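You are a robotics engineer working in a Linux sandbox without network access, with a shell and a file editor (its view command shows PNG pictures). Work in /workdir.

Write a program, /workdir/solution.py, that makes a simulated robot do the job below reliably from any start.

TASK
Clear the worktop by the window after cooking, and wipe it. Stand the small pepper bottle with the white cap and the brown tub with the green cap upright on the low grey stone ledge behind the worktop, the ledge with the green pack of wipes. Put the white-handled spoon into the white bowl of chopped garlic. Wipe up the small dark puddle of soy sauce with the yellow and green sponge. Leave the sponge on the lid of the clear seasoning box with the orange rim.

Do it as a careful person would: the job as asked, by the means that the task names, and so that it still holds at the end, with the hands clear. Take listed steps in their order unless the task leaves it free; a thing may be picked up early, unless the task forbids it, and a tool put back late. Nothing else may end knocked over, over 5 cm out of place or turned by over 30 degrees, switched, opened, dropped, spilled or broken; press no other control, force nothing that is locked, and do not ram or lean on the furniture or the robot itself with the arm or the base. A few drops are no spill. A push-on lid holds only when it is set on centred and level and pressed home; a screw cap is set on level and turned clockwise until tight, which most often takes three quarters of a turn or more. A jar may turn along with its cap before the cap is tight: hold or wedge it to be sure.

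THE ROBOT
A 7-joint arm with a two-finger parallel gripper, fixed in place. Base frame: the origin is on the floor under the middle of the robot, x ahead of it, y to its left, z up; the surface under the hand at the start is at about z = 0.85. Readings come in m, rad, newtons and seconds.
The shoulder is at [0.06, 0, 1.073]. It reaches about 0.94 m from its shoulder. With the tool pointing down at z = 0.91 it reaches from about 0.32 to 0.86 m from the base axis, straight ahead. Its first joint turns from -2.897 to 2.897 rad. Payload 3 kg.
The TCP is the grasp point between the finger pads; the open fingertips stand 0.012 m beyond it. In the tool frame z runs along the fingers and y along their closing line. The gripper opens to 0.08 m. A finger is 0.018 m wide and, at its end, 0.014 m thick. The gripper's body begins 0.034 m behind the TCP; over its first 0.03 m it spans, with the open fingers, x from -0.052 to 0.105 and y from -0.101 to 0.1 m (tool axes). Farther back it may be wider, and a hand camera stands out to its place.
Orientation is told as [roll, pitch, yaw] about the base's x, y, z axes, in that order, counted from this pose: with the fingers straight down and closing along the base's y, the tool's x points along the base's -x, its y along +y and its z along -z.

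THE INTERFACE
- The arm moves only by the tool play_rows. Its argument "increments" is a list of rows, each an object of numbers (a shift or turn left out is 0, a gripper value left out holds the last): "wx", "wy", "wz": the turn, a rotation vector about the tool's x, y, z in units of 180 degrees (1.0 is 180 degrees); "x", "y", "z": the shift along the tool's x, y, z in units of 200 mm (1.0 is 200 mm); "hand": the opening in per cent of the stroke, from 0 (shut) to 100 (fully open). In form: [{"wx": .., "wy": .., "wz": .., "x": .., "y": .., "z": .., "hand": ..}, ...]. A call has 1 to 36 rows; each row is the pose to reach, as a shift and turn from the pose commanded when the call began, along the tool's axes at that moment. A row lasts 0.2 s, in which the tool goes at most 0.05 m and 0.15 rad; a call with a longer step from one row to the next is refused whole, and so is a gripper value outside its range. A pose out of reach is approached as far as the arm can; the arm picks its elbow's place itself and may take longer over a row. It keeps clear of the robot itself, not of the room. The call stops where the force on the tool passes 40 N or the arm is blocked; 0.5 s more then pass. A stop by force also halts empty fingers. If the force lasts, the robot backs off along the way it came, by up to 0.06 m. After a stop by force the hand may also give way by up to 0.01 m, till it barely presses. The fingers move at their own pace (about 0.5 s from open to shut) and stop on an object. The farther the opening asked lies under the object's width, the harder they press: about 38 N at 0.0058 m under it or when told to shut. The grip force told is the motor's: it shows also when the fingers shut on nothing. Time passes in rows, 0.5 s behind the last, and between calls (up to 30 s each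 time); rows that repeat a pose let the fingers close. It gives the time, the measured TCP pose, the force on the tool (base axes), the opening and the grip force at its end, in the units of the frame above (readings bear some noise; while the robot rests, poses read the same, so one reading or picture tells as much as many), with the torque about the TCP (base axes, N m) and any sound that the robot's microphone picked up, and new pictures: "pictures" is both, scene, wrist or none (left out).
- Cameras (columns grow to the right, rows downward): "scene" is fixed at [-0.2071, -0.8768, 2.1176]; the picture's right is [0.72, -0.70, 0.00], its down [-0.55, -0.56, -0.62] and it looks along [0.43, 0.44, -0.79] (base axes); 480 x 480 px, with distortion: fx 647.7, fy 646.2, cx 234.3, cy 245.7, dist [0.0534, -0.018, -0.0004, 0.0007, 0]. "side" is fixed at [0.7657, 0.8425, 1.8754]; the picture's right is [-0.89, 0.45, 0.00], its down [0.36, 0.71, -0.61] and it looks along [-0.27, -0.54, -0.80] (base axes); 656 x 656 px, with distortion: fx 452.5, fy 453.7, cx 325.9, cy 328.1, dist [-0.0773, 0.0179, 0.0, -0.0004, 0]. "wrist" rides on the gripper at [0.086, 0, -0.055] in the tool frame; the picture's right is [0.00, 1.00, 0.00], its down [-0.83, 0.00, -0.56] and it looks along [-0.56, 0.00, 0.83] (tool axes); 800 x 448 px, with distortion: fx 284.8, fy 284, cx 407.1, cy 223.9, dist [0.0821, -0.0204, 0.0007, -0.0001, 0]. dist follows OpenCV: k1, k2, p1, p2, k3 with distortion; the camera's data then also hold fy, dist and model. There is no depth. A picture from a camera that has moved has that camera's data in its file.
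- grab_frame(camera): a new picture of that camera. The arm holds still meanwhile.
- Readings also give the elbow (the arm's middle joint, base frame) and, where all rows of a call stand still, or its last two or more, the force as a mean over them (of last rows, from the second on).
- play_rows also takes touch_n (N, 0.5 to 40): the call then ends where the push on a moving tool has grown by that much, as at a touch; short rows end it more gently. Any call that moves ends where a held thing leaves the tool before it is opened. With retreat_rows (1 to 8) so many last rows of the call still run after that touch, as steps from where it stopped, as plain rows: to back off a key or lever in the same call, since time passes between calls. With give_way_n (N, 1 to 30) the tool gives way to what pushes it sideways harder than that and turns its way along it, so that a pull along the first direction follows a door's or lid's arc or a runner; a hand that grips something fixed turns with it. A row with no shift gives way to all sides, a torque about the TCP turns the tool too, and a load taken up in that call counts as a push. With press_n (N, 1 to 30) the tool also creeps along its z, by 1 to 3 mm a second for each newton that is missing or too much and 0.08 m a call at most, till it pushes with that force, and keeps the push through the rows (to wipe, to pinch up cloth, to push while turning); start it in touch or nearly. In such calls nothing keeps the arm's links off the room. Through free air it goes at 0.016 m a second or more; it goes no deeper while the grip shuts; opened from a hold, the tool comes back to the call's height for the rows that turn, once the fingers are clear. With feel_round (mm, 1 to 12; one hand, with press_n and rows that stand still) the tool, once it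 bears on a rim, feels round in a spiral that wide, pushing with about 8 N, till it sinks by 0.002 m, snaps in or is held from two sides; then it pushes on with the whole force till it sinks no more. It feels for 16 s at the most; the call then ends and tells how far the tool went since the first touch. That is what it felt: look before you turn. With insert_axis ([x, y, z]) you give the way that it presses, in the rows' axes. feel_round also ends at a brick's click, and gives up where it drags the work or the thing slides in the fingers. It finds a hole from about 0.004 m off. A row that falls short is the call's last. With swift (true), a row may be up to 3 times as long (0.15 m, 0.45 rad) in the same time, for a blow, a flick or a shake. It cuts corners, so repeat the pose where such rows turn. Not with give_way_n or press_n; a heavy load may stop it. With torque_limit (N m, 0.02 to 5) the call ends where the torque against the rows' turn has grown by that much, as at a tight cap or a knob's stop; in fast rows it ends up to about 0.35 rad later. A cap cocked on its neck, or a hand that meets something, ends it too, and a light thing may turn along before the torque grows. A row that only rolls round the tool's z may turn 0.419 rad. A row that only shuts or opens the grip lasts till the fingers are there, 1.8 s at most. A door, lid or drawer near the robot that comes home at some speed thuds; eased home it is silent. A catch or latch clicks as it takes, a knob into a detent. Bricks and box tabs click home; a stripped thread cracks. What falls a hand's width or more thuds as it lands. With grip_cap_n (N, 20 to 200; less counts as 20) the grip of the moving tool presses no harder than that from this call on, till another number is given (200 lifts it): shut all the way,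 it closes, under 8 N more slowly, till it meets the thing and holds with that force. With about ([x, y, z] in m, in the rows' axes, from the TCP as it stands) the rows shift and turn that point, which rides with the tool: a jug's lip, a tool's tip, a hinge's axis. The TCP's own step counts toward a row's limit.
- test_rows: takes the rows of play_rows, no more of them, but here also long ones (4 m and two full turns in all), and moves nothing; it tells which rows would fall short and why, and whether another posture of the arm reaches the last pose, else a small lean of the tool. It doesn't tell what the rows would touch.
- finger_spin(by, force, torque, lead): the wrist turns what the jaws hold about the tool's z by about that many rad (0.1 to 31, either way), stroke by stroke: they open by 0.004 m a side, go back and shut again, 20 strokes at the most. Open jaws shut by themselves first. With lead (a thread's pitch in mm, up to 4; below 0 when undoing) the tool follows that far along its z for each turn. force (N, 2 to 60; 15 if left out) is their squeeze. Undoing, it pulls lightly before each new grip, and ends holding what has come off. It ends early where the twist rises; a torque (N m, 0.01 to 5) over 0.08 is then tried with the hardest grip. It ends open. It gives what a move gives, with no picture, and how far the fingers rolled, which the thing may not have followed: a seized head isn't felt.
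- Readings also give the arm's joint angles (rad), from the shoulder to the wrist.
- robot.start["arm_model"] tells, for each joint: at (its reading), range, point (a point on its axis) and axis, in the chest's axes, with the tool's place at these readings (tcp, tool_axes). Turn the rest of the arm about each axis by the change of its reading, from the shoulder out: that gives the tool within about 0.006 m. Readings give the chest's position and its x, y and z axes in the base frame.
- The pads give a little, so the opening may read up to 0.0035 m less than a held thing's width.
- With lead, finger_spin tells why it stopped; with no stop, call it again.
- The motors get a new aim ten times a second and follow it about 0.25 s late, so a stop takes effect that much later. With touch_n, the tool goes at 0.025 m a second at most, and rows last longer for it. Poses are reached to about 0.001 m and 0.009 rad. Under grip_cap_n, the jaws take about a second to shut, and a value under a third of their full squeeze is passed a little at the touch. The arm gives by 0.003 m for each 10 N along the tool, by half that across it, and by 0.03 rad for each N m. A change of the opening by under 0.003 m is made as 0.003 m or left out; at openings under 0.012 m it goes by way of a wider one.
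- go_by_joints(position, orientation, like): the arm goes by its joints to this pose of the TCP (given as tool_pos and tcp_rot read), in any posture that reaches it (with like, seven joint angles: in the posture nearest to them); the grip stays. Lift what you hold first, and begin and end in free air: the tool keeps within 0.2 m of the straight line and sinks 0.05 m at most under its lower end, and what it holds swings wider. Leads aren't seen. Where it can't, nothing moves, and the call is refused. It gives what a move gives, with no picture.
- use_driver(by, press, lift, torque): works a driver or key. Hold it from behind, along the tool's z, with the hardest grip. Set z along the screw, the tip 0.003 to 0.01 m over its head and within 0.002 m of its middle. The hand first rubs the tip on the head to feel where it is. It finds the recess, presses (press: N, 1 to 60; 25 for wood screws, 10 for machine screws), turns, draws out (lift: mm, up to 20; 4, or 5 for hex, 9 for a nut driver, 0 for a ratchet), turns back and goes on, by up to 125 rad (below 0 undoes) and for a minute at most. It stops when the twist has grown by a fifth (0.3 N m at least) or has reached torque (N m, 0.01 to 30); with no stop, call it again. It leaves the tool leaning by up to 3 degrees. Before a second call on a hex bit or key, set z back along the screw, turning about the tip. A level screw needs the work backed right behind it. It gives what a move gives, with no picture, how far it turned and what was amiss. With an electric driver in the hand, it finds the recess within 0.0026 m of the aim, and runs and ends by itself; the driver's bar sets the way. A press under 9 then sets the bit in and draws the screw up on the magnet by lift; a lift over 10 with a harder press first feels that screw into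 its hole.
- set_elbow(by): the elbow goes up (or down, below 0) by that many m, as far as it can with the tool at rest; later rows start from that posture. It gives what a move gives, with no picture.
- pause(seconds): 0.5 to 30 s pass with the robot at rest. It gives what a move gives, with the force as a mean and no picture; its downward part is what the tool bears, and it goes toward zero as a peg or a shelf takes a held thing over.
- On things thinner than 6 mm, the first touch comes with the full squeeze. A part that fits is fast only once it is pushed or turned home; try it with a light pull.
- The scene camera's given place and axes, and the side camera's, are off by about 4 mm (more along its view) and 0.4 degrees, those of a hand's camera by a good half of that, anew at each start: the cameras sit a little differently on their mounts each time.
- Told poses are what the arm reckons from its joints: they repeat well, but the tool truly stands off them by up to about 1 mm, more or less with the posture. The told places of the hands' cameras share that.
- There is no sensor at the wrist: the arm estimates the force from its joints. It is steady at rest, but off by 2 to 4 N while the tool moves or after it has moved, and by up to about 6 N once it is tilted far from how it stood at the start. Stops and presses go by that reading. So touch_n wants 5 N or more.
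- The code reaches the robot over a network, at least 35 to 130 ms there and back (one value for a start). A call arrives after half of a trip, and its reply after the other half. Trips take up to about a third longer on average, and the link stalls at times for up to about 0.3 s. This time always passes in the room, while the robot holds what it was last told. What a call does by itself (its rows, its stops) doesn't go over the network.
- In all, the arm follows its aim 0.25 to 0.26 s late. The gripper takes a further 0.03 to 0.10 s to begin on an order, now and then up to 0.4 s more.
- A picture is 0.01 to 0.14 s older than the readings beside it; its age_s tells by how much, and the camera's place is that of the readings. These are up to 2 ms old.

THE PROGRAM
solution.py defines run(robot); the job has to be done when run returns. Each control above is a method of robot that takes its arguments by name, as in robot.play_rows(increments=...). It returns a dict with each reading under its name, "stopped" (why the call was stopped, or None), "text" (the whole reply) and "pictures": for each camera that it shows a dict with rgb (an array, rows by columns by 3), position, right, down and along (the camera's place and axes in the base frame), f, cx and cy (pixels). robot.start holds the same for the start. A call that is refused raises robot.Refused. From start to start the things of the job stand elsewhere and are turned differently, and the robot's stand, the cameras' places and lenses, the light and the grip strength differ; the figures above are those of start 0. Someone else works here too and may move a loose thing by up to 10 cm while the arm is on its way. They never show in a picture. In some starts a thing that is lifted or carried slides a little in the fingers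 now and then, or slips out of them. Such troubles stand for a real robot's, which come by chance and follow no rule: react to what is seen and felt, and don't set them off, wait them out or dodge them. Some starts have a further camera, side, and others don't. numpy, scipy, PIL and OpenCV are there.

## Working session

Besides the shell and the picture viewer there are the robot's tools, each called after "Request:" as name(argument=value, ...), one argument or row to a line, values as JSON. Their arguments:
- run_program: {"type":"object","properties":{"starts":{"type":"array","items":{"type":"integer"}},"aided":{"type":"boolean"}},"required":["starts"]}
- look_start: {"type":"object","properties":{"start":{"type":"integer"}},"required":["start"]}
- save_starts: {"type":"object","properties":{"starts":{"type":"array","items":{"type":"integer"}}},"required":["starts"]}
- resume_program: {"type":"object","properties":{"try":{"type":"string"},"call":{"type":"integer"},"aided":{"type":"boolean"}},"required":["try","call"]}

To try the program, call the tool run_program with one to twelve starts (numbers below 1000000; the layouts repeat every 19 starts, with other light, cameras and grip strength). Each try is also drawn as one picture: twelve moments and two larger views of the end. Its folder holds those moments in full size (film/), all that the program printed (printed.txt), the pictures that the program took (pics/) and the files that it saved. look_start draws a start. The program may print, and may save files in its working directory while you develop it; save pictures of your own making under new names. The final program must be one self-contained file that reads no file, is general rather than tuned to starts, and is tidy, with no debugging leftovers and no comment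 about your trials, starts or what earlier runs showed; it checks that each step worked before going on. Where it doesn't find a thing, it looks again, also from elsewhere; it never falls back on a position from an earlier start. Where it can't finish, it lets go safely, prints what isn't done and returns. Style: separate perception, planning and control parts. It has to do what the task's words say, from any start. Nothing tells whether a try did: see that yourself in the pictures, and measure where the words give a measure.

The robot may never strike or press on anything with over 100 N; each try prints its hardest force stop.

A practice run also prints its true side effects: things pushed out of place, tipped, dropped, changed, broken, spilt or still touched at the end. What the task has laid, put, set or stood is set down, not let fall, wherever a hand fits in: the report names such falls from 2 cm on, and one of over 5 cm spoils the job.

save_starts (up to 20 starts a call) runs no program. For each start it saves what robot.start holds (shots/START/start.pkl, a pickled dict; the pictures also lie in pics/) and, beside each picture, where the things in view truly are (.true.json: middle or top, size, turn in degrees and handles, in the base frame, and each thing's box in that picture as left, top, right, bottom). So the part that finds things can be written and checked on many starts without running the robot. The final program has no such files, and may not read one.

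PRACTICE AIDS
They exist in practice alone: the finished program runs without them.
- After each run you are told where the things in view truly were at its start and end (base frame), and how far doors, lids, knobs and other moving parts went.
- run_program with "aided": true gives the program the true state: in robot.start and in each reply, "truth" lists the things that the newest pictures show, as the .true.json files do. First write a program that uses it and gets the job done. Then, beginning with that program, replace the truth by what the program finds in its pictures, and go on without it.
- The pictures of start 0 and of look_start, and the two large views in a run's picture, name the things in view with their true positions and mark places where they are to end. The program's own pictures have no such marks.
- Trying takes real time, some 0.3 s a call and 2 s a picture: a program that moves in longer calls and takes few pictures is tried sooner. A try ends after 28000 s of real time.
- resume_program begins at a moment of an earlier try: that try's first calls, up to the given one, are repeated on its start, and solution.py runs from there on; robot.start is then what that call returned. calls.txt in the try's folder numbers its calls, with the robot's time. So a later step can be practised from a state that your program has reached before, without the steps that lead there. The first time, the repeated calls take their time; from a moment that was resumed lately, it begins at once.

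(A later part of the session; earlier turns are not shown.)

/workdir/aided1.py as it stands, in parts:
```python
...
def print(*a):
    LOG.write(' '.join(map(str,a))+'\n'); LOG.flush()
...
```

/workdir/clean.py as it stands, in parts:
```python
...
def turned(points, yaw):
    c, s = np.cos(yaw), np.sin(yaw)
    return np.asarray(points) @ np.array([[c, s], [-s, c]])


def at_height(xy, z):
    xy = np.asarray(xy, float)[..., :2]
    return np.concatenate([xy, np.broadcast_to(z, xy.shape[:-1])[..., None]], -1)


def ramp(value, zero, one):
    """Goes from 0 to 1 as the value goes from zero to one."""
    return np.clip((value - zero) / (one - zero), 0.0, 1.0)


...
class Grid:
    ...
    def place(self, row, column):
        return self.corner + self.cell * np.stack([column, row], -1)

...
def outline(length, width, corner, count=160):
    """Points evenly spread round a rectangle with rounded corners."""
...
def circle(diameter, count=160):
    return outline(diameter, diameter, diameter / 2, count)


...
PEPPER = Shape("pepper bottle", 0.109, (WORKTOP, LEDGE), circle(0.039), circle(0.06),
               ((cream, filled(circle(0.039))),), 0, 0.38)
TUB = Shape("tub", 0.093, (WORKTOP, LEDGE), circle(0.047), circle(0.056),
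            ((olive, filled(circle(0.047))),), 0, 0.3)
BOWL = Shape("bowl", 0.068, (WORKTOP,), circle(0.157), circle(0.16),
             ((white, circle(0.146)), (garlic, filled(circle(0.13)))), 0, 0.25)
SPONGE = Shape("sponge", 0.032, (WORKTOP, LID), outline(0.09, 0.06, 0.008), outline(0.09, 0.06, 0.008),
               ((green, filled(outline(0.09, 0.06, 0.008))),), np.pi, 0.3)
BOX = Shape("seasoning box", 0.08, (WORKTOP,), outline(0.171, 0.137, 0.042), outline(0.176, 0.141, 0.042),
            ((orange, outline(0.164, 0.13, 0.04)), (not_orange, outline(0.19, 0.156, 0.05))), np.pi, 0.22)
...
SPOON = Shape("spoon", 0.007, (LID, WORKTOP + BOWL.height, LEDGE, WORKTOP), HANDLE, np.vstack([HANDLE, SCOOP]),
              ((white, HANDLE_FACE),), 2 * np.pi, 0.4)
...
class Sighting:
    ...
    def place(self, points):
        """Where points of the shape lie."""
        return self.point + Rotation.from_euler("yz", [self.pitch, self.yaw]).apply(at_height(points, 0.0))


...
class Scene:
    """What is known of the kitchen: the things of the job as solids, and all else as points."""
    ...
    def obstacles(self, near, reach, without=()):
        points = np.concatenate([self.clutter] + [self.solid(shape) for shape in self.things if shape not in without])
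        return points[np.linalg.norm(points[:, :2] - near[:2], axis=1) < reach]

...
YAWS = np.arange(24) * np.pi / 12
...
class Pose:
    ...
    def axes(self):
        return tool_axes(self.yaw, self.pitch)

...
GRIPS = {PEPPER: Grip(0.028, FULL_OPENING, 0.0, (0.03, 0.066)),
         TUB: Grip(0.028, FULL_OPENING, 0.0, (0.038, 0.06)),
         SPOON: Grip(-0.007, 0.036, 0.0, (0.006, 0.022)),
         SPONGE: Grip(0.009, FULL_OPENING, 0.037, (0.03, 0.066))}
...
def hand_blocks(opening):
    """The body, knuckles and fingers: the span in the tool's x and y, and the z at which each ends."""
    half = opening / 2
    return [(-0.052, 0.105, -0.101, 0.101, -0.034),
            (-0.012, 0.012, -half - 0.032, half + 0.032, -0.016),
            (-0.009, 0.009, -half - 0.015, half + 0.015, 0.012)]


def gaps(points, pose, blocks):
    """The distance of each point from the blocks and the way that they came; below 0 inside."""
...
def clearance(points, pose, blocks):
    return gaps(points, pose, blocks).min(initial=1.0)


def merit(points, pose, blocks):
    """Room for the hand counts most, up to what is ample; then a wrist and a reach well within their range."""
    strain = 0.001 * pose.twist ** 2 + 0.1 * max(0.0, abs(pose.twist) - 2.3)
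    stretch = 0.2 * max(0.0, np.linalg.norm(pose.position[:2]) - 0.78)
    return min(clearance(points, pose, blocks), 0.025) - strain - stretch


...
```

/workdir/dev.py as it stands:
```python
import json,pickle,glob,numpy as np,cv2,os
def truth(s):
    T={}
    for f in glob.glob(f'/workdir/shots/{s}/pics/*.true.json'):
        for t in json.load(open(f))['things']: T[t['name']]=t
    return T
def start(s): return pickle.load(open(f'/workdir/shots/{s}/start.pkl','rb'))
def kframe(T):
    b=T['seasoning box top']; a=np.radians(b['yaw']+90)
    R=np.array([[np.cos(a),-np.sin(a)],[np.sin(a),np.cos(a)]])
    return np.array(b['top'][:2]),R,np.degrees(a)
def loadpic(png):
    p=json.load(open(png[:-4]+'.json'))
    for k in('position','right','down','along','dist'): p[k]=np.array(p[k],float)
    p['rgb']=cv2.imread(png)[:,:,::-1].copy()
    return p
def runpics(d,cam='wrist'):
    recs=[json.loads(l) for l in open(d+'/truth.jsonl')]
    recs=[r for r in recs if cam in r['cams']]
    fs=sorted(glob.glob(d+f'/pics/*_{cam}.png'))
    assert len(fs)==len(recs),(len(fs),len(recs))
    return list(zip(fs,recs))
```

```bash
cd /workdir && cat parts/p6_control.py; cat trace.py; cat t13.py
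```

```text
# =========================================================================================== control

class Arm:
    """Moves, grips and looks, and raises a Setback where the arm is stopped or loses what it holds."""

    def __init__(self, robot):
        self.robot = robot
        self.reading = robot.start
        self.load = None
        self.lost = None  # a load that has slipped out
        self.opening = FULL_OPENING

    @property
    def pose(self):
        _, pitch, yaw = self.reading["tcp_rot"]
        return Pose(np.array(self.reading["tool_pos"], float), yaw, pitch)

    @property
    def z(self):
        return self.reading["tool_pos"][2]

    def holds(self, shape):
        least, most = GRIPS[shape].widths
        return least < self.reading["grip_width"] < most and self.reading["grip_force"] > 2.5

    def _play(self, poses, **options):
        """Goes through the poses; tells whether it was stopped on the way."""
        for first in range(0, len(poses), 36):
            here, axes = self.pose.position, tool_axes(*self.reading["tcp_rot"][::-1])
            rows = [dict(zip(("x", "y", "z", "wx", "wy", "wz"),
                             np.r_[(pose.position - here) @ axes / 0.2,
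                                   Rotation.from_matrix(axes.T @ pose.axes).as_rotvec() / np.pi].tolist()))
                    for pose in poses[first:first + 36]]
            try:
                self.reading = self.robot.play_rows(increments=rows, **options)
            except self.robot.Refused as refusal:
                raise Setback(f"a move was refused: {refusal}") from refusal
            if self.load and not self.holds(self.load.shape):
                self.lost, self.load = self.load, None
                raise Setback(f"the {self.lost.shape.name} slipped out of the fingers")
            if self.reading["stopped"]:
                return True
        return False

    def move(self, *goals, step=None, **options):
        step = step or (0.025 if self.load else 0.04)
        poses = [pose for start, goal in zip((self.pose,) + goals, goals) for pose in route(start, goal, step)]
        if self._play(poses, **options):
            raise Setback(f"the arm was stopped: {self.reading['stopped']}")

    def lower(self, goal, force, step=0.004):
        """Goes down to the goal gently; tells whether it touched something first."""
        touched_at = None
        for _ in range(5):
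            if not self._play(route(self.pose, goal, step), touch_n=force):
                return False
            if self.z < goal.position[2] + 0.016 or (touched_at is not None and touched_at - self.z < 0.003):
                break
            touched_at = self.z
        return True

    def grip(self, opening):
        for _ in range(2):
            self.reading = self.robot.play_rows(increments=[{"hand": 100 * opening / FULL_OPENING}] * 2)
            if not self.reading["stopped"]:
                break

    def look(self):
        """A view from the hand's camera, without the fingers and what they hold."""
        self.reading = self.robot.grab_frame(camera="wrist")
        view, pose = View(self.reading["pictures"]["wrist"]), self.pose
        finger = np.array([(x, self.reading["grip_width"] / 2 + y, z) for x in (-0.01, 0.01)
                           for y, z in ((-0.002, 0.013), (0.016, 0.013), (-0.002, -0.014), (0.004, -0.034), (0.034, -0.034))])
        for part in [finger, finger * [1, -1, 1]] + ([self.load.points] if self.load else []):
            view.hide(pose.position + part @ pose.axes.T)
        return view


class Job:
    """The steps of the task. Each looks first, and does nothing if it finds its work done."""

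    def __init__(self, robot):
        self.arm = Arm(robot)
        self.scene = Scene()
        self.sweeps = 0

    # ---- getting about

    def travel(self, goal):
        """Goes up, over and down to the goal."""
        here = self.arm.pose
        if self.arm.load:
            z = plan_carrying_height(self.scene, self.arm.load, here, goal)
        elif np.linalg.norm((goal.position - here.position)[:2]) < 0.02 and abs(wrap(goal.yaw - here.yaw)) < 0.15:
            z = goal.position[2]
        else:
            z = max(CRUISE, goal.position[2], here.position[2])
        self.arm.move(here.at(z), goal.at(z), goal)

    def views_from(self, poses):
        views = []
        for pose in poses:
            self.travel(pose)
            views.append(self.arm.look())
        return views

    # ---- finding things

    def sweep(self):
        """Looks over the whole worktop and notes whatever is not known yet."""
        scene, poses = self.scene, plan_sweep(self.sweeps)
        if abs(bearing(self.arm.pose.position) - bearing(poses[-1].position)) < 1.3:
            poses.reverse()
        self.sweeps += 1
        views = self.views_from(poses)
        for shape in (BOX, BOWL, PEPPER, TUB, SPONGE, SPOON):
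            if shape not in scene.things:
                near_box = shape is SPOON and BOX in scene.things and self.sweeps == 1
                sighting = find(views, shape, *((scene.things[BOX].xy, 0.2) if near_box else EVERYWHERE))
                if sighting:
                    scene.note(shape, sighting)
        if not scene.ledge:
            wipes = find(views, WIPES, *EVERYWHERE)
            scene.ledge = wipes and find_ledge(views, wipes)
        scene.puddle = scene.puddle or find_puddle(views, *EVERYWHERE)
        scene.add_clutter(measure_clutter(views))

    def search(self, name, is_found):
        """Sweeps the worktop again, from other places, until the thing is found."""
        for sweeps_left in (2, 1, 0):
            if is_found():
                return
            if sweeps_left:
                self.sweep()
        raise Missing(f"the {name} was not found")

    def scan_for(self, shape):
        """Looks closely for a thing round where it was last seen; tells whether it is there."""
        scene = self.scene
        scene.things.pop(shape, None)
        for wide in (False, True) if shape in scene.last_seen else ():
            views = self.views_from(plan_scan(scene.last_seen[shape], wide))
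            sighting = find(views, shape, scene.last_seen[shape], 0.25 if wide else 0.17)
            if sighting:
                scene.note(shape, sighting)
                scene.add_clutter(measure_clutter(views))
                return True
        scene.last_seen.pop(shape, None)
        return False

    def locate(self, shape):
        self.search(shape.name, lambda: self.scan_for(shape))

    def confirm(self, shape, reach=0.03):
        """Tells whether the thing shows from here where it is thought to be, and notes its place."""
        expected = self.scene.things[shape]
        sighting = find_again([self.arm.look()], shape, expected, reach)
        if sighting:
            self.scene.note(shape, sighting)
        return sighting is not None

    def confirm_with_load(self, shape):
        for pose in plan_glances(self.scene, shape, self.arm.pose)[:3]:
            self.travel(pose)
            if self.confirm(shape, reach=0.13):
                return
        raise Setback(f"the {shape.name} is not where it was")

    # ---- taking and leaving things

    def take(self, shape):
        arm, scene, grip = self.arm, self.scene, GRIPS[shape]
        arm.opening = grip.opening
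        for _ in range(4):
            before = scene.things[shape]
            self.travel(plan_grasp(scene, shape).at(before.point[2] + 0.085))
            if self.confirm(shape) and np.linalg.norm(scene.things[shape].xy - before.xy) < 0.015:
                break
            self.locate(shape)
        else:
            raise Setback(f"the {shape.name} does not show where it was found")
        seen = scene.things[shape]
        scene.note(shape, replace(seen, point=at_height(seen.xy, before.point[2]), pitch=before.pitch))
        grasp = plan_grasp(scene, shape, arm.pose.yaw)
        arm.grip(grip.opening)
        self.travel(grasp.at(before.point[2] + 0.04))
        arm.lower(grasp, force=8, step=0.01)
        if np.linalg.norm(arm.pose.position - grasp.position) > 0.005:
            raise Setback(f"the fingers did not get round the {shape.name}")
        arm.grip(grip.closing)
        if not arm.holds(shape):
            raise Setback(f"the fingers missed the {shape.name}")
        taken = scene.things.pop(shape)
        arm.load = Load(shape, replace(taken, point=at_height(taken.xy, grasp.position[2] + grip.depth)), grasp)

    def release(self, pose):
        """Opens the fingers, notes the thing as lying under this pose, and lifts the hand off it."""
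        load, self.arm.load = self.arm.load, None
        self.scene.note(load.shape, load.sighting(pose))
        self.arm.grip(GRIPS[load.shape].opening)
        self.arm.move(self.arm.pose.raised(0.03), step=0.01)
        self.arm.move(pose.raised(0.115))

    def set_down(self, pose):
        """Lowers the load till it stands, which may be early if it has slid in the fingers."""
        name = self.arm.load.shape.name
        self.travel(pose.raised(0.045))
        if not self.arm.lower(pose.raised(-0.012), force=6) or self.arm.z > pose.position[2] + 0.038:
            raise Setback(f"the {name} did not come to rest at the right height")
        self.release(pose)

    def let_go(self):
        """Puts back whatever the hand still holds, or else sets it down on the spot, and lifts the hand clear."""
        arm = self.arm
        with suppress(Setback):
            if arm.load:
                grasp = arm.load.grasp
                self.travel(grasp.raised(0.04))
                arm.lower(grasp.raised(-0.005), force=6)
                self.release(grasp)
        with suppress(Setback):
            if arm.load:
                arm.lower(arm.pose.at(WORKTOP), force=6)
                self.release(arm.pose)
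        if arm.lost:
            self.scene.last_seen[arm.lost.shape] = arm.lost.sighting(arm.pose).xy
        arm.grip(arm.opening)
        arm.lost = None
        with suppress(Setback):
            arm.move(arm.pose.at(max(arm.z, CRUISE)), step=0.02)

    # ---- the steps

    def survey(self):
        here = self.arm.pose
        self.arm.move(replace(here, position=at_height(0.36 * heading(bearing(here.position)), 1.26)))
        self.arm.grip(FULL_OPENING)
        self.sweep()

    def stand_on_ledge(self, shape):
        scene = self.scene
        self.search("ledge", lambda: scene.ledge)
        self.locate(shape)
        if scene.is_on_ledge(shape):
            return
        spot = plan_ledge_spot(scene, shape, plan_later_work(scene, shape))
        self.take(shape)
        self.set_down(spot)
        if not (self.confirm(shape) and scene.is_on_ledge(shape)):
            raise Setback(f"the {shape.name} does not show upright on the ledge")

    def put_spoon_in_bowl(self):
        arm, scene = self.arm, self.scene
        self.locate(BOWL)
        self.locate(SPOON)
        if scene.spoon_is_in_bowl():
            return
        self.take(SPOON)
        self.confirm_with_load(BOWL)
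        pose = plan_spoon_in_bowl(scene, arm.load)
        self.travel(pose.raised(0.05))
        arm.lower(pose, force=6)
        if arm.z > pose.position[2] + 0.02:
            raise Setback("the spoon did not go down into the bowl")
        self.release(arm.pose)
        if not (self.confirm(SPOON) and scene.spoon_is_in_bowl()):
            raise Setback("the spoon does not show in the bowl")

    def wipe_puddle(self):
        arm, scene = self.arm, self.scene
        self.search("puddle", lambda: scene.puddle)
        scene.add_clutter(measure_clutter(self.views_from(plan_scan(scene.puddle.xy, wide=False))))
        self.locate(SPONGE)
        self.take(SPONGE)
        for _ in range(4):
            start, *corners = plan_wipe(scene, arm.load)
            self.travel(start.raised(0.035))
            if not arm.lower(start.raised(-0.012), force=5) or arm.z > start.position[2] + 0.02:
                raise Setback("the sponge did not come down on the worktop")
            arm.move(*[corner.at(arm.z) for corner in corners], step=0.01, press_n=6)
            self.travel(Pose(at_height(scene.puddle.xy + 0.035 * heading(start.yaw), WORKTOP + 0.18), start.yaw))
            stain = stain_left([arm.look()], scene.puddle)
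            if stain is not None and stain < CLEAN:
                return
        raise Setback("a stain still shows")

    def leave_sponge_on_lid(self):
        if not self.arm.load:
            self.locate(BOX)
            self.locate(SPONGE)
            if self.scene.sponge_is_on_lid():
                return
            self.take(SPONGE)
        self.confirm_with_load(BOX)
        self.set_down(plan_sponge_on_lid(self.scene, self.arm.pose.yaw))
        if not (self.confirm(SPONGE) and self.scene.sponge_is_on_lid()):
            raise Setback("the sponge does not show on the lid")

    def attempt(self, step):
        """Tries a step a few times; returns None once it has worked, or else the last reason why not."""
        reason = None
        for _ in range(5):
            try:
                return step()
            except Setback as setback:
                reason = setback
                self.let_go()
                if isinstance(reason, Missing):
                    break
        return reason

    def is_still_there(self, shape):
        with suppress(Setback):
            self.travel(plan_scan(self.scene.last_seen[shape], wide=False)[1])
            return self.confirm(shape, reach=0.015)
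        return False


def run(robot):
    job = Job(robot)
    steps = [("stand the pepper bottle on the ledge", PEPPER, lambda: job.stand_on_ledge(PEPPER)),
             ("stand the tub on the ledge", TUB, lambda: job.stand_on_ledge(TUB)),
             ("put the spoon into the bowl", SPOON, job.put_spoon_in_bowl),
             ("wipe up the puddle", None, job.wipe_puddle),
             ("leave the sponge on the lid", SPONGE, job.leave_sponge_on_lid)]
    job.attempt(job.survey)
    reasons = {task: job.attempt(step) for task, _, step in steps}
    for task, shape, step in steps:
        if shape and not reasons[task] and not job.is_still_there(shape):
            reasons[task] = job.attempt(step)
    job.let_go()
    undone = [f"Not done: {task} ({reason})." for task, reason in reasons.items() if reason]
    print("\n".join(undone) or "All done.")


# ---- dev trace
import time as _time, traceback as _tb, json as _json
_LOG = open('log.txt', 'w'); _T0 = _time.time(); _ARM = [None]
def _f(x):
    if isinstance(x, Shape): return x.name
    if isinstance(x, Pose): return 'P(%.3f %.3f %.3f y%.0f p%.0f tw%.1f)' % (*x.position, np.degrees(x.yaw), np.degrees(x.pitch), x.twist)
    if isinstance(x, Sighting): return 'S(%.3f %.3f %.3f y%.0f p%.0f s%.2f)' % (*x.point, np.degrees(x.yaw), np.degrees(x.pitch), x.score)
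    if isinstance(x, Puddle): return 'Puddle%s n%d' % (np.round(x.xy, 3), len(x.cells))
    if isinstance(x, (float, np.floating)): return '%.3f' % x
    if isinstance(x, (list, tuple)): return '[' + ' '.join(_f(y) for y in x[:4]) + ']'
    if isinstance(x, (View, Scene, Job, Arm, Load)): return ''
    if isinstance(x, np.ndarray): return str(np.round(x, 3)) if x.size < 5 else 'arr%s' % (x.shape,)
    return str(x)
def _log(*a):
    r = _ARM[0].reading if _ARM[0] else {'t': 0}
    _LOG.write('%5.0f t%6.1f ' % (_time.time() - _T0, r['t']) + ' '.join(map(str, a)) + '\n'); _LOG.flush()
def _wrap(owner, name, state=False):
    fn = owner[name] if isinstance(owner, dict) else getattr(owner, name)
    def w(*a, **k):
        if a and isinstance(a[0], Job): _ARM[0] = a[0].arm
        try: r = fn(*a, **k)
        except Setback as e:
            _log('  !!', name, e); raise
        except Exception:
            _log(_tb.format_exc()); raise
        d = _ARM[0].reading if _ARM[0] else None
        _log(name, ' '.join(_f(x) for x in a if not isinstance(x, list)), '->', _f(r), *([_f(_ARM[0].pose), 'w%.4f g%.1f' % (d['grip_width'], d['grip_force']), 'F', np.round(d['contact_force'], 1), 'elb%.2f' % d['elbow'][2]] if state else []))
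        return r
    if isinstance(owner, dict): owner[name] = w
    else: setattr(owner, name, w)
for _n in 'find find_again find_ledge find_puddle stain_left plan_grasp plan_ledge_spot plan_spoon_in_bowl plan_wipe plan_sponge_on_lid plan_carrying_height'.split(): _wrap(globals(), _n)
for _n in 'lower grip'.split(): _wrap(Arm, _n, True)
for _n in 'sweep attempt let_go'.split(): _wrap(Job, _n, True)
_bp = best_pose
def best_pose(poses, points, blocks, bonus=lambda pose: 0.0):
    p = _bp(poses, points, blocks, bonus); _log('   clearance %.3f' % clearance(points, p, blocks)); return p
_play = Arm._play
def _p(self, poses, **o):
    w0 = self.reading['grip_width']
    try: return _play(self, poses, **o)
    finally:
        d = self.reading
        if d['stopped'] and 'as much as was asked' not in d['stopped']: _log('  STOP', d['stopped'][:150], _f(self.pose))
        if abs(d['grip_width'] - w0) > 0.002: _log('  WIDTH %.4f > %.4f g%.1f' % (w0, d['grip_width'], d['grip_force']), _f(self.pose))
        if not d['stopped'] and 'press_n' not in o and np.linalg.norm(self.pose.position - poses[-1].position) > 0.005: _log('  SHORT', _f(poses[-1]), _f(self.pose))
        if d['elbow'][2] < 1.12: _log('  LOWELBOW', d['elbow'])
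        for l in d['text'].split('\n'):
            if 'sound' in l or 'heard' in l: _log('  SOUND', l)
Arm._play = _p
_look = Arm.look
def _l(self):
    v = _look(self); d = self.reading
    with open('truth.jsonl', 'a') as f: f.write(_json.dumps(dict(t=d['t'], cams={'wrist': 0}, w=d['grip_width'], pos=list(d['tool_pos']), rot=list(d['tcp_rot']), load=self.load.points.tolist() if self.load else None, truth=d.get('truth'))) + '\n')
    return v
Arm.look = _l
from dv import *
exec(open('clean.py').read())
import pickle
SH={s.name:s for s in (BOX,BOWL,PEPPER,TUB,SPONGE,SPOON)}
_bp=best_pose; LAST=[0]
def best_pose(poses,points,blocks,bonus=lambda p:0.):
    p=_bp(poses,points,blocks,bonus); LAST[0]=clearance(points,p,blocks); return p
for d in R7:
    T=truth(snum(d)); o,R,a=kframe(T); sc=Scene(); t0=time.time()
    th,sc.clutter,sc.ledge,sc.puddle=pickle.load(open(f'v/scene{snum(d)}.pkl','rb')); sc.things={SH[k]:v for k,v in th.items()}
    if snum(d)==13: sc.puddle=find_puddle(sweep(d),*EVERYWHERE)
    K=lambda p:'(%.2f %.2f %.3f y%.0f tw%.1f c%.0f)'%(*((p.position[:2]-o)@R),p.position[2],np.degrees(wrap(p.yaw-np.radians(a))),p.twist,1000*LAST[0])
    out=[d[-7:]]
    def take(sh):
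        g=plan_grasp(sc,sh); out.append('\n  '+sh.name[:6]+K(g)); t=sc.things.pop(sh); return Load(sh,t,g)
    try:
        for sh in (PEPPER,TUB):
            spot=plan_ledge_spot(sc,sh,plan_later_work(sc,sh)); k=K(spot); L=take(sh); out+=[k,'h%.2f'%plan_carrying_height(sc,L,L.grasp,spot.raised(0.045))]; sc.note(sh,L.sighting(spot))
        L=take(SPOON); out.append('flip' if abs(wrap(L.grasp.yaw-L.taken.yaw))>1 else ''); g=plan_glances(sc,BOWL,L.grasp)[0]; out.append('gl'+K(g))
        p=plan_spoon_in_bowl(sc,L); out+=[K(p),'h%.2f'%plan_carrying_height(sc,L,L.grasp,p.raised(0.05))]; sc.note(SPOON,L.sighting(p)); out.append(str(sc.spoon_is_in_bowl()))
        L=take(SPONGE); w=plan_wipe(sc,L); LAST[0]=min(clearance(sc.obstacles(sc.puddle.xy,0.3),p,hand_blocks(0.045)) for p in w); out+=[K(w[0]),K(w[1]),'h%.2f'%plan_carrying_height(sc,L,L.grasp,w[0].raised(0.035))]
        out.append(K(plan_sponge_on_lid(sc,w[0].yaw)))
    except Setback as e: out.append('SETBACK %s'%e)
    print(' '.join(out),'%.0fs'%(time.time()-t0))
```

```bash
cd /workdir && cat dv.py && cat > t14.py <<'EOF'
from dv import *
exec(open('clean.py').read())
import pickle
import matplotlib; matplotlib.use('Agg')
import matplotlib.pyplot as plt
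SH={s.name:s for s in (BOX,BOWL,PEPPER,TUB,SPONGE,SPOON)}
fig,ax=plt.subplots(2,2,figsize=(14,14))
for a_,(s,sh) in zip(ax.ravel(),[(13,SPONGE),(14,SPONGE),(22,SPONGE),(26,PEPPER)]):
    T=truth(s); o,R,a=kframe(T); sc=Scene()
    th,sc.clutter,sc.ledge,sc.puddle=pickle.load(open(f'v/scene{s}.pkl','rb')); sc.things={SH[k]:v for k,v in th.items()}
    t=sc.things[sh]; K=lambda p:(p[...,:2]-o)@R
    pts=sc.obstacles(t.xy,0.2,without=(sh,))
    m=a_.scatter(*K(pts).T,c=pts[:,2],cmap='jet',vmin=0.87,vmax=1.0,s=12); plt.colorbar(m)
    a_.plot(*K(t.place(sh.body)).T,'g')
    z=t.point[2]-GRIPS[sh].depth
    poses=[Pose(at_height(t.xy,z),yaw) for yaw in (t.yaw+np.array([0,np.pi]) if sh.period else YAWS)]
    bl=hand_blocks(0.08)
    p=max(poses,key=lambda p:merit(pts,p,bl))
    for q in poses[:2]: print(s,[round(1000*clearance(pts,q,[b])) for b in bl],q.twist)
    print(s,'best',[round(1000*clearance(pts,p,[b])) for b in bl],p.twist)
    for b in bl:
        c=np.array([[b[0],b[2],0],[b[1],b[2],0],[b[1],b[3],0],[b[0],b[3],0],[b[0],b[2],0]])@p.axes.T+p.position
        a_.plot(*K(c).T,'k')
    g=gaps(pts,p,bl); print(np.c_[K(pts[g<0.001]),pts[g<0.001,2]][:8])
    for n,v in T.items():
        if 'middle' in v or 'top' in v:
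            c=np.array(v.get('middle',v.get('top')))
            if np.linalg.norm(c[:2]-t.xy)<0.25: print('   ',n,np.round(K(c),3),{k:v[k] for k in v if k not in('box',)})
    a_.set_aspect('equal'); a_.set_title(str(s))
plt.tight_layout(); plt.savefig('v/cl.png',dpi=70)
EOF
python t14.py
```

```text
import glob,json,sys,time,os,numpy as np,cv2
from dev import *; from mont import mont
for f in sorted(glob.glob('/workdir/parts/p[0-4]*.py')): exec(compile(open(f).read(),f,'exec'))
R6=[f'runs/006_start{s}' for s in (1,2,3,4,6,7,8,9,10,11)]
R7=[f'runs/007_start{s}' for s in (12,13,14,15,16,17,18,19,21,22,26,29)]
def snum(d): return int(d.split('start')[-1])
def finger_hulls(pos,R,w):
    out=[]
    for s in (-1,1):
        pts=[(x,s*(w/2+y),z) for x in (-0.011,0.012) for y,z in ((-0.002,0.014),(0.017,0.014),(-0.002,-0.014),(0.0,-0.034),(0.036,-0.034))]
        out.append(pos+np.array(pts)@R.T)
    return out
def mkview(f,rec):
    v=View(loadpic(f)); r,p,y=rec['rot']
    for h in finger_hulls(np.array(rec['pos']),tool_axes(y,p,r),rec['w']): v.hide(h)
    v.rec=rec; v.file=f
    return v
def views(d,idx):
    rp=runpics(d); return [mkview(*rp[i]) for i in idx]
def sweep(d): return views(d,range(1,12) if '007' in d else range(1,8))
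def tr(rec): return {t['name']:t for t in rec['truth']}
def show(colour,w=None,gain=110):
    L,a,b=cv2.split(colour.astype(np.float32)); g=L-(a+b)/3
    im=np.clip(np.exp(cv2.merge([g+b,g,g+a]))*gain-12,0,255)
    if w is not None: im=im*np.where(w>0,1,0.3)[...,None]
    return im.astype(np.uint8)Traceback (most recent call last):
  File "/workdir/t14.py", line 4, in <module>
    import matplotlib; matplotlib.use('Agg')
    ^^^^^^^^^^^^^^^^^
ModuleNotFoundError: No module named 'matplotlib'
```

```bash
cd /workdir && cat dev.py | head -40; cat > t14.py <<'EOF'
from dv import *
exec(open('clean.py').read())
import pickle
SH={s.name:s for s in (BOX,BOWL,PEPPER,TUB,SPONGE,SPOON)}
ims=[]
for (s,sh) in [(13,SPONGE),(14,SPONGE),(22,SPONGE),(26,PEPPER)]:
    T=truth(s); o,R,a=kframe(T); sc=Scene()
    th,sc.clutter,sc.ledge,sc.puddle=pickle.load(open(f'v/scene{s}.pkl','rb')); sc.things={SH[k]:v for k,v in th.items()}
    t=sc.things[sh]; K=lambda p:(p[...,:2]-o)@R
    im=np.full((500,500,3),255,np.uint8); c0=K(t.xy)
    px=lambda p:np.round(250+1200*(K(p)-c0)[...,::-1]*[-1,-1]).astype(np.int32)
    pts=sc.obstacles(t.xy,0.2,without=(sh,))
    col=cv2.applyColorMap((255*ramp(pts[:,2],0.87,1.0)).astype(np.uint8)[:,None],cv2.COLORMAP_JET)[:,0]
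    for p,c in zip(px(pts),col): cv2.circle(im,tuple(map(int,p)),2,tuple(map(int,c)),-1)
    cv2.polylines(im,[px(t.place(sh.body))],True,(0,160,0),2)
    z=t.point[2]-GRIPS[sh].depth
    poses=[Pose(at_height(t.xy,z),yaw) for yaw in (t.yaw+np.array([0,np.pi]) if sh.period else YAWS)]
    bl=hand_blocks(0.08)
    p=max(poses,key=lambda p:merit(pts,p,bl))
    for q in poses[:2]: print(s,[round(1000*clearance(pts,q,[b])) for b in bl],q.twist)
    print(s,'best',[round(1000*clearance(pts,p,[b])) for b in bl],p.twist)
    for b in bl:
        c=np.array([[b[0],b[2],0],[b[1],b[2],0],[b[1],b[3],0],[b[0],b[3],0]])@p.axes.T+p.position
        cv2.polylines(im,[px(c)],True,(0,0,0),1)
    g=gaps(pts,p,bl); print(np.c_[K(pts[g<0.001]),pts[g<0.001,2]][:8])
    for n,v in T.items():
        c=np.array(v.get('middle',v.get('top')))
        if np.linalg.norm(c[:2]-t.xy)<0.25:
            print('   ',n,np.round(K(c),3),{k:v[k] for k in v if k not in('box','name')})
            if 'size' in v and 'turn' in v: cv2.polylines(im,[px(c[:2]+turned(outline(v['size'][0],v['size'][1],0.002),np.radians(v['turn'])))],True,(160,0,160),1)
    ims.append(im)
cv2.imwrite('v/cl.png',np.vstack([np.hstack(ims[:2]),np.hstack(ims[2:])]))
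EOF
python t14.py
```

```text
import json,pickle,glob,numpy as np,cv2,os
def truth(s):
    T={}
    for f in glob.glob(f'/workdir/shots/{s}/pics/*.true.json'):
        for t in json.load(open(f))['things']: T[t['name']]=t
    return T
def start(s): return pickle.load(open(f'/workdir/shots/{s}/start.pkl','rb'))
def kframe(T):
    b=T['seasoning box top']; a=np.radians(b['yaw']+90)
    R=np.array([[np.cos(a),-np.sin(a)],[np.sin(a),np.cos(a)]])
    return np.array(b['top'][:2]),R,np.degrees(a)
def loadpic(png):
    p=json.load(open(png[:-4]+'.json'))
    for k in('position','right','down','along','dist'): p[k]=np.array(p[k],float)
    p['rgb']=cv2.imread(png)[:,:,::-1].copy()
    return p
def runpics(d,cam='wrist'):
    recs=[json.loads(l) for l in open(d+'/truth.jsonl')]
    recs=[r for r in recs if cam in r['cams']]
    fs=sorted(glob.glob(d+f'/pics/*_{cam}.png'))
    assert len(fs)==len(recs),(len(fs),len(recs))
    return list(zip(fs,recs))
13 [19, 9, -3] -0.30274277391524373
13 [8, 9, -3] 2.838849879674549
13 best [19, 9, -3] -0.30274277391524373
[[-0.06434672 -0.76013979  0.876     ]
 [-0.06151829 -0.75731136  0.876     ]]Traceback (most recent call last):
  File "/workdir/t14.py", line 28, in <module>
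    if np.linalg.norm(c[:2]-t.xy)<0.25:
                      ~^^^^
IndexError: too many indices for array: array is 0-dimensional, but 1 were indexed
```

```bash
cd /workdir && python -c "
from dev import *
T=truth(13)
for n,v in T.items(): print(v)
"; sed -i "s/c=np.array(v.get('middle',v.get('top')))/c=np.array(v.get('middle',v.get('top',[9,9,9])))/; s/'turn'/'yaw'/g" t14.py; python t14.py
```

```text
{'name': 'white pepper bottle', 'centre': [0.344, 0.332, 0.903], 'size': [0.046, 0.046, 0.106], 'yaw': -142.0, 'tilt': 0, 'foot_top_z': [0.85, 0.956], 'box': [264, 260, 292, 295]}
{'name': 'stone ledge', 'top': [0.325, 0.792, 0.885], 'size': [1.04, 0.3], 'yaw': -45.0}
{'name': 'chicken powder tub', 'centre': [0.126, 0.467, 0.895], 'size': [0.055, 0.055, 0.09], 'yaw': -110.0, 'tilt': 0, 'foot_top_z': [0.85, 0.94], 'box': [224, 362, 253, 394]}
{'name': 'white-handled spoon', 'centre': [0.247, 0.422, 0.94], 'size': [0.21, 0.039, 0.015], 'yaw': 71.0, 'tilt': 0, 'foot_top_z': [0.932, 0.947], 'box': [194, 290, 301, 310]}
{'name': 'white bowl', 'centre': [0.434, 0.206, 0.884], 'size': [0.158, 0.158, 0.068], 'yaw': 7.0, 'tilt': 0, 'foot_top_z': [0.85, 0.918], 'box': [287, 204, 358, 260]}
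{'name': 'sponge', 'centre': [0.743, -0.117, 0.866], 'corners': [[0.776, -0.074, 0.853], [0.691, -0.103, 0.867], [0.711, -0.16, 0.853], [0.795, -0.13, 0.853]], 'top_z': 0.882, 'box': [380, 127, 423, 161]}
{'name': 'seasoning box top', 'top': [0.268, 0.419, 0.932], 'size': [0.116, 0.14], 'yaw': -45.0}
{'name': 'crumpled tissue', 'centre': [0.63, 0.16, 0.872], 'corners': [[0.667, 0.199, 0.864], [0.593, 0.183, 0.862], [0.602, 0.122, 0.873], [0.666, 0.134, 0.875]], 'top_z': 0.896, 'own_corners': [[0.615, 0.13, 0.854], [0.636, 0.151, 0.853], [0.662, 0.199, 0.851], [0.609, 0.184, 0.864]], 'lies_open': 0.26, 'box': [295, 171, 333, 200]}
{'name': 'lid', 'centre': [0.894, -0.025, 1.117], 'size': [0.037, 0.037, 0.018], 'yaw': -45.0, 'tilt': 0, 'foot_top_z': [1.108, 1.126], 'box': [355, 25, 370, 39]}
{'name': 'starch bag', 'centre': [0.684, 0.229, 0.934], 'size': [0.115, 0.068, 0.168], 'yaw': -42.0, 'tilt': 0, 'foot_top_z': [0.85, 1.018], 'box': [263, 122, 302, 193]}
{'name': 'light switch rocker', 'centre': [0.676, 0.314, 0.967], 'handles': [[0.677, 0.315, 0.947]], 'moves': 'turns', 'axis': [0.71, -0.71, 0.0], 'pivot': [0.677, 0.315, 0.967], 'now': 7.0, 'shut_open': [-7.0, 7.0], 'box': [243, 136, 257, 164]}
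13 [19, 9, -3] -0.30274277391524373
13 [8, 9, -3] 2.838849879674549
13 best [19, 9, -3] -0.30274277391524373
[[-0.06434672 -0.76013979  0.876     ]
 [-0.06151829 -0.75731136  0.876     ]]
14 [23, 5, -5] 0.0366321749473264
14 [23, 5, -5] -3.1049604786424663
14 best [23, 5, -5] 0.0366321749473264
[[-0.04384062 -0.6986215   0.88      ]
 [-0.04101219 -0.70144993  0.88      ]]
22 [31, 13, -7] 0.41562840080285834
22 [17, 13, -7] -2.7259642527869348
22 best [31, 13, -7] 0.41562840080285834
[[-0.048 -0.72   0.876]]
26 [-19, 10, 14] -1.4551171569731758
26 [-17, 9, 6] -1.1933177691740264
26 best [12, 9, -3] 0.11567916982172077
[[ 0.03049184 -0.07162489  0.93      ]
 [ 0.03400289 -0.07159425  0.93      ]
 [ 0.03751393 -0.07156361  0.93      ]]
    seasoning box top [0. 0.] {'top': [0.268, 0.348, 0.932], 'size': [0.116, 0.14], 'yaw': -45.0}
```

View /workdir/v/cl.png

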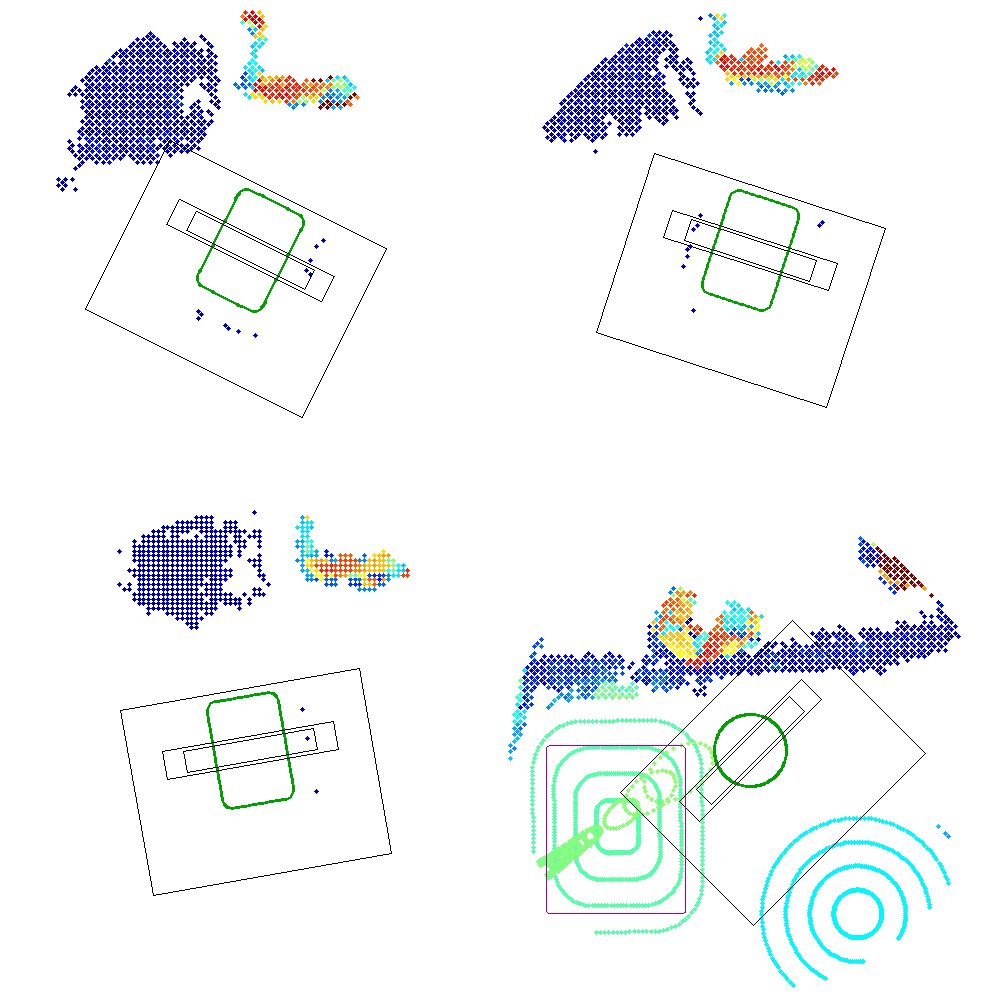

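```bash
cd /workdir && python -c "
from dev import *
for s in range(39):
    T=truth(s); o,R,a=kframe(T)
    out=[s]
    for n in ('white pepper bottle','chicken powder tub','white bowl'):
        if n in T:
            t=T[n]; out+=[np.round((np.array(t['centre'][:2])-o)@R,3),t['size']]
    print(*out)
"; grep -h -i "pepper" runs/006_start*/printed.txt | head -30; ls runs
```

```text
0 [ 0.014 -0.137] [0.046, 0.046, 0.106] [-0.025  0.182] [0.055, 0.055, 0.09] [ 0.006 -0.297] [0.158, 0.158, 0.068]
1 [ 0.024 -0.109] [0.046, 0.046, 0.106] [-0.027  0.23 ] [0.055, 0.055, 0.09] [-0.033 -0.251] [0.158, 0.158, 0.068]
2 [ 0.024 -0.116] [0.046, 0.046, 0.106] [-0.042  0.185] [0.055, 0.055, 0.09] [-0.012 -0.273] [0.158, 0.158, 0.068]
3 [ 0.003 -0.125] [0.046, 0.046, 0.106] [-0.07   0.165] [0.055, 0.055, 0.09] [ 0.013 -0.277] [0.158, 0.158, 0.068]
4 [-0.021 -0.118] [0.046, 0.046, 0.106] [-0.059  0.22 ] [0.055, 0.055, 0.09] [-0.035 -0.277] [0.158, 0.158, 0.068]
5 [ 0.016 -0.117] [0.046, 0.046, 0.106] [-0.011  0.148] [0.055, 0.055, 0.09] [-0.001 -0.274] [0.158, 0.158, 0.068]
6 [-0.037 -0.106] [0.046, 0.046, 0.106] [-0.056  0.164] [0.055, 0.055, 0.09] [-0.038 -0.263] [0.158, 0.158, 0.068]
7 [ 0.064 -0.112] [0.046, 0.046, 0.106] [-0.018  0.194] [0.055, 0.055, 0.09] [-0.071 -0.201] [0.158, 0.158, 0.068]
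8 [ 0.04  -0.112] [0.046, 0.046, 0.106] [0.003 0.178] [0.055, 0.055, 0.09] [-0.018 -0.279] [0.158, 0.158, 0.068]
9 [ 0.052 -0.119] [0.046, 0.046, 0.106] [-0.03   0.141] [0.055, 0.055, 0.09] [-0.04 -0.25] [0.158, 0.158, 0.068]
10 [ 0.024 -0.116] [0.046, 0.046, 0.106] [-0.066  0.205] [0.055, 0.055, 0.09] [ 0.029 -0.26 ] [0.158, 0.158, 0.068]
11 [ 0.033 -0.11 ] [0.046, 0.046, 0.106] [0.005 0.187] [0.055, 0.055, 0.09] [-0.021 -0.267] [0.158, 0.158, 0.068]
12 [ 0.024 -0.116] [0.046, 0.046, 0.106] [-0.067  0.224] [0.055, 0.055, 0.09] [-0.024 -0.246] [0.158, 0.158, 0.068]
13 [-0.008 -0.115] [0.046, 0.046, 0.106] [-0.066  0.134] [0.055, 0.055, 0.09] [-0.033 -0.268] [0.158, 0.158, 0.068]
14 [ 0.006 -0.105] [0.046, 0.046, 0.106] [-0.034  0.216] [0.055, 0.055, 0.09] [ 0.003 -0.249] [0.158, 0.158, 0.068]
15 [-0.03 -0.13] [0.046, 0.046, 0.106] [-0.066  0.145] [0.055, 0.055, 0.09] [ 0.012 -0.291] [0.158, 0.158, 0.068]
16 [ 0.024 -0.116] [0.046, 0.046, 0.106] [-0.038  0.197] [0.055, 0.055, 0.09] [-0.049 -0.283] [0.158, 0.158, 0.068]
17 [-0.006 -0.106] [0.046, 0.046, 0.106] [-0.04   0.226] [0.055, 0.055, 0.09] [ 0.011 -0.281] [0.158, 0.158, 0.068]
18 [-0.027 -0.124] [0.046, 0.046, 0.106] [-0.073  0.172] [0.055, 0.055, 0.09] [-0.059 -0.248] [0.158, 0.158, 0.068]
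19 [ 0.014 -0.137] [0.046, 0.046, 0.106] [-0.025  0.182] [0.055, 0.055, 0.09] [ 0.006 -0.297] [0.158, 0.158, 0.068]
20 [ 0.024 -0.109] [0.046, 0.046, 0.106] [-0.027  0.23 ] [0.055, 0.055, 0.09] [-0.033 -0.251] [0.158, 0.158, 0.068]
21 [ 0.024 -0.116] [0.046, 0.046, 0.106] [-0.042  0.185] [0.055, 0.055, 0.09] [-0.012 -0.273] [0.158, 0.158, 0.068]
22 [ 0.003 -0.125] [0.046, 0.046, 0.106] [-0.07   0.165] [0.055, 0.055, 0.09] [ 0.013 -0.277] [0.158, 0.158, 0.068]
23 [-0.021 -0.118] [0.046, 0.046, 0.106] [-0.059  0.22 ] [0.055, 0.055, 0.09] [-0.035 -0.277] [0.158, 0.158, 0.068]
24 [ 0.016 -0.117] [0.046, 0.046, 0.106] [-0.011  0.148] [0.055, 0.055, 0.09] [-0.001 -0.274] [0.158, 0.158, 0.068]
25 [-0.037 -0.106] [0.046, 0.046, 0.106] [-0.056  0.164] [0.055, 0.055, 0.09] [-0.038 -0.263] [0.158, 0.158, 0.068]
26 [ 0.064 -0.112] [0.046, 0.046, 0.106] [-0.018  0.194] [0.055, 0.055, 0.09] [-0.071 -0.201] [0.158, 0.158, 0.068]
27 [ 0.04  -0.112] [0.046, 0.046, 0.106] [0.003 0.178] [0.055, 0.055, 0.09] [-0.018 -0.279] [0.158, 0.158, 0.068]
28 [ 0.052 -0.119] [0.046, 0.046, 0.106] [-0.03   0.141] [0.055, 0.055, 0.09] [-0.04 -0.25] [0.158, 0.158, 0.068]
29 [ 0.024 -0.116] [0.046, 0.046, 0.106] [-0.066  0.205] [0.055, 0.055, 0.09] [ 0.029 -0.26 ] [0.158, 0.158, 0.068]
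30 [ 0.033 -0.11 ] [0.046, 0.046, 0.106] [0.004 0.188] [0.055, 0.055, 0.09] [-0.021 -0.267] [0.158, 0.158, 0.068]
31 [ 0.024 -0.116] [0.046, 0.046, 0.106] [-0.067  0.224] [0.055, 0.055, 0.09] [-0.024 -0.246] [0.158, 0.158, 0.068]
32 [-0.008 -0.115] [0.046, 0.046, 0.106] [-0.066  0.134] [0.055, 0.055, 0.09] [-0.033 -0.268] [0.158, 0.158, 0.068]
33 [ 0.006 -0.105] [0.046, 0.046, 0.106] [-0.034  0.216] [0.055, 0.055, 0.09] [ 0.003 -0.249] [0.158, 0.158, 0.068]
34 [-0.03 -0.13] [0.046, 0.046, 0.106] [-0.066  0.145] [0.055, 0.055, 0.09] [ 0.012 -0.291] [0.158, 0.158, 0.068]
35 [ 0.024 -0.116] [0.046, 0.046, 0.106] [-0.038  0.197] [0.055, 0.055, 0.09] [-0.049 -0.283] [0.158, 0.158, 0.068]
36 [-0.006 -0.106] [0.046, 0.046, 0.106] [-0.04   0.226] [0.055, 0.055, 0.09] [ 0.011 -0.281] [0.158, 0.158, 0.068]
37 [-0.027 -0.124] [0.046, 0.046, 0.106] [-0.073  0.172] [0.055, 0.055, 0.09] [-0.059 -0.248] [0.158, 0.158, 0.068]
38 [ 0.014 -0.137] [0.046, 0.046, 0.106] [-0.025  0.182] [0.055, 0.055, 0.09] [ 0.006 -0.297] [0.158, 0.158, 0.068]
003_start0
003_start8
004_start0
005_start0
005_start5
006_start1
006_start10
006_start11
006_start2
006_start3
006_start4
006_start6
006_start7
006_start8
006_start9
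007_start12
007_start13
007_start14
007_start15
007_start16
007_start17
007_start18
007_start19
007_start21
007_start22
007_start26
007_start29
```

```bash
cd /workdir && for s in 1 2 3 4 6 7 8 9 10 11; do echo $s; head -12 runs/006_start$s/printed.txt | cut -c1-170 | grep -i -E "grasp|pepper|grip|take" | head -4; done; sed -n 1,200p aided1.py | grep -n -i -B2 -A25 "def choose\|def pick_yaw\|def best_yaw" | head -80
```

```text
1
2
3
4
6
7
8
9
10
11
```

```bash
cd /workdir && ls runs/007_start26/pics | head -50 | tr '\n' ' '; python -c "
from dv import *
rp=runpics('runs/007_start26')
ims=[cv2.imread(rp[i][0]) for i in (12,13,14,15)]
cv2.imwrite('v/a.png',np.vstack([np.hstack(ims[:2]),np.hstack(ims[2:])]))
"
```

```text
000_scene.json 000_scene.png 000_side.json 000_side.png 000_wrist.json 000_wrist.png 002_wrist.json 002_wrist.png 004_wrist.json 004_wrist.png 005_wrist.json 005_wrist.png 006_wrist.json 006_wrist.png 008_wrist.json 008_wrist.png 009_wrist.json 009_wrist.png 010_wrist.json 010_wrist.png 012_wrist.json 012_wrist.png 013_wrist.json 013_wrist.png 014_wrist.json 014_wrist.png 016_wrist.json 016_wrist.png 017_wrist.json 017_wrist.png 019_wrist.json 019_wrist.png 020_wrist.json 020_wrist.png 023_wrist.json 023_wrist.png 025_wrist.json 025_wrist.png 027_wrist.json 027_wrist.png 028_wrist.json 028_wrist.png 031_wrist.json 031_wrist.png 033_wrist.json 033_wrist.png 034_wrist.json 034_wrist.png 036_wrist.json 036_wrist.png 
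```

View /workdir/v/a.png

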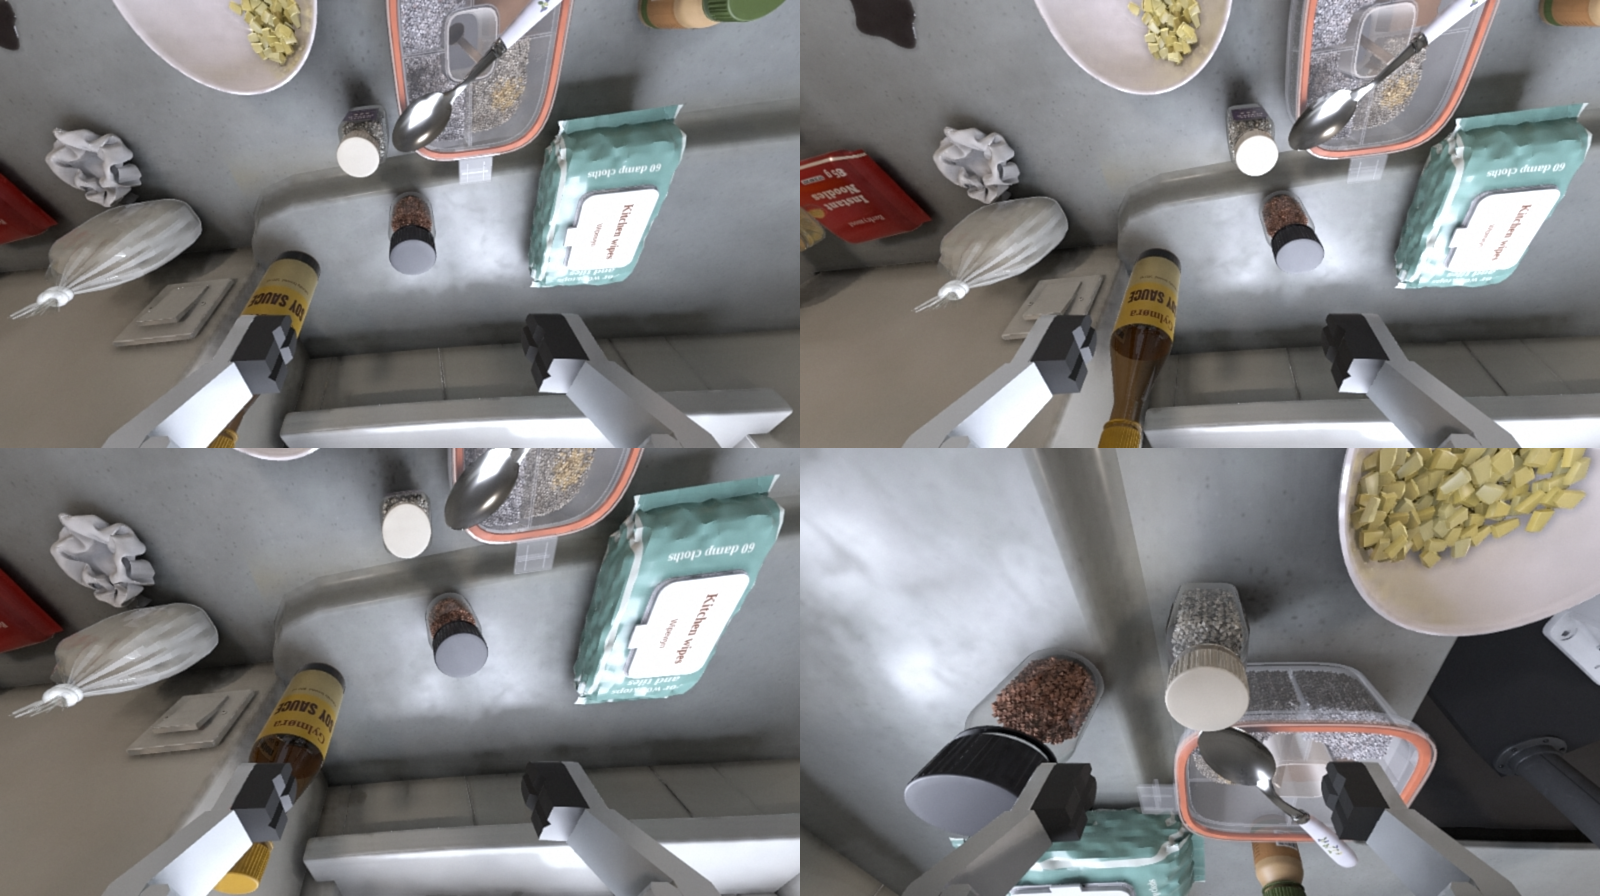

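```bash
cd /workdir && head -30 runs/006_start7/printed.txt | cut -c1-200; ls runs/006_start7; grep -n "PEPPER\|pepper" aided1.py | head
```

```text
calls.txt
film
film.png
log.txt
pics
printed.txt
solution.py
truth.jsonl
117:    for n,zg,spot in [('white pepper bottle',0.934,(0.2,0.015)),('chicken powder tub',0.917,(0.2,0.28))]:
118:        c=T(n)['centre']; R=frame(h+(np.pi/2 if 'pepper' in n else 0))
```

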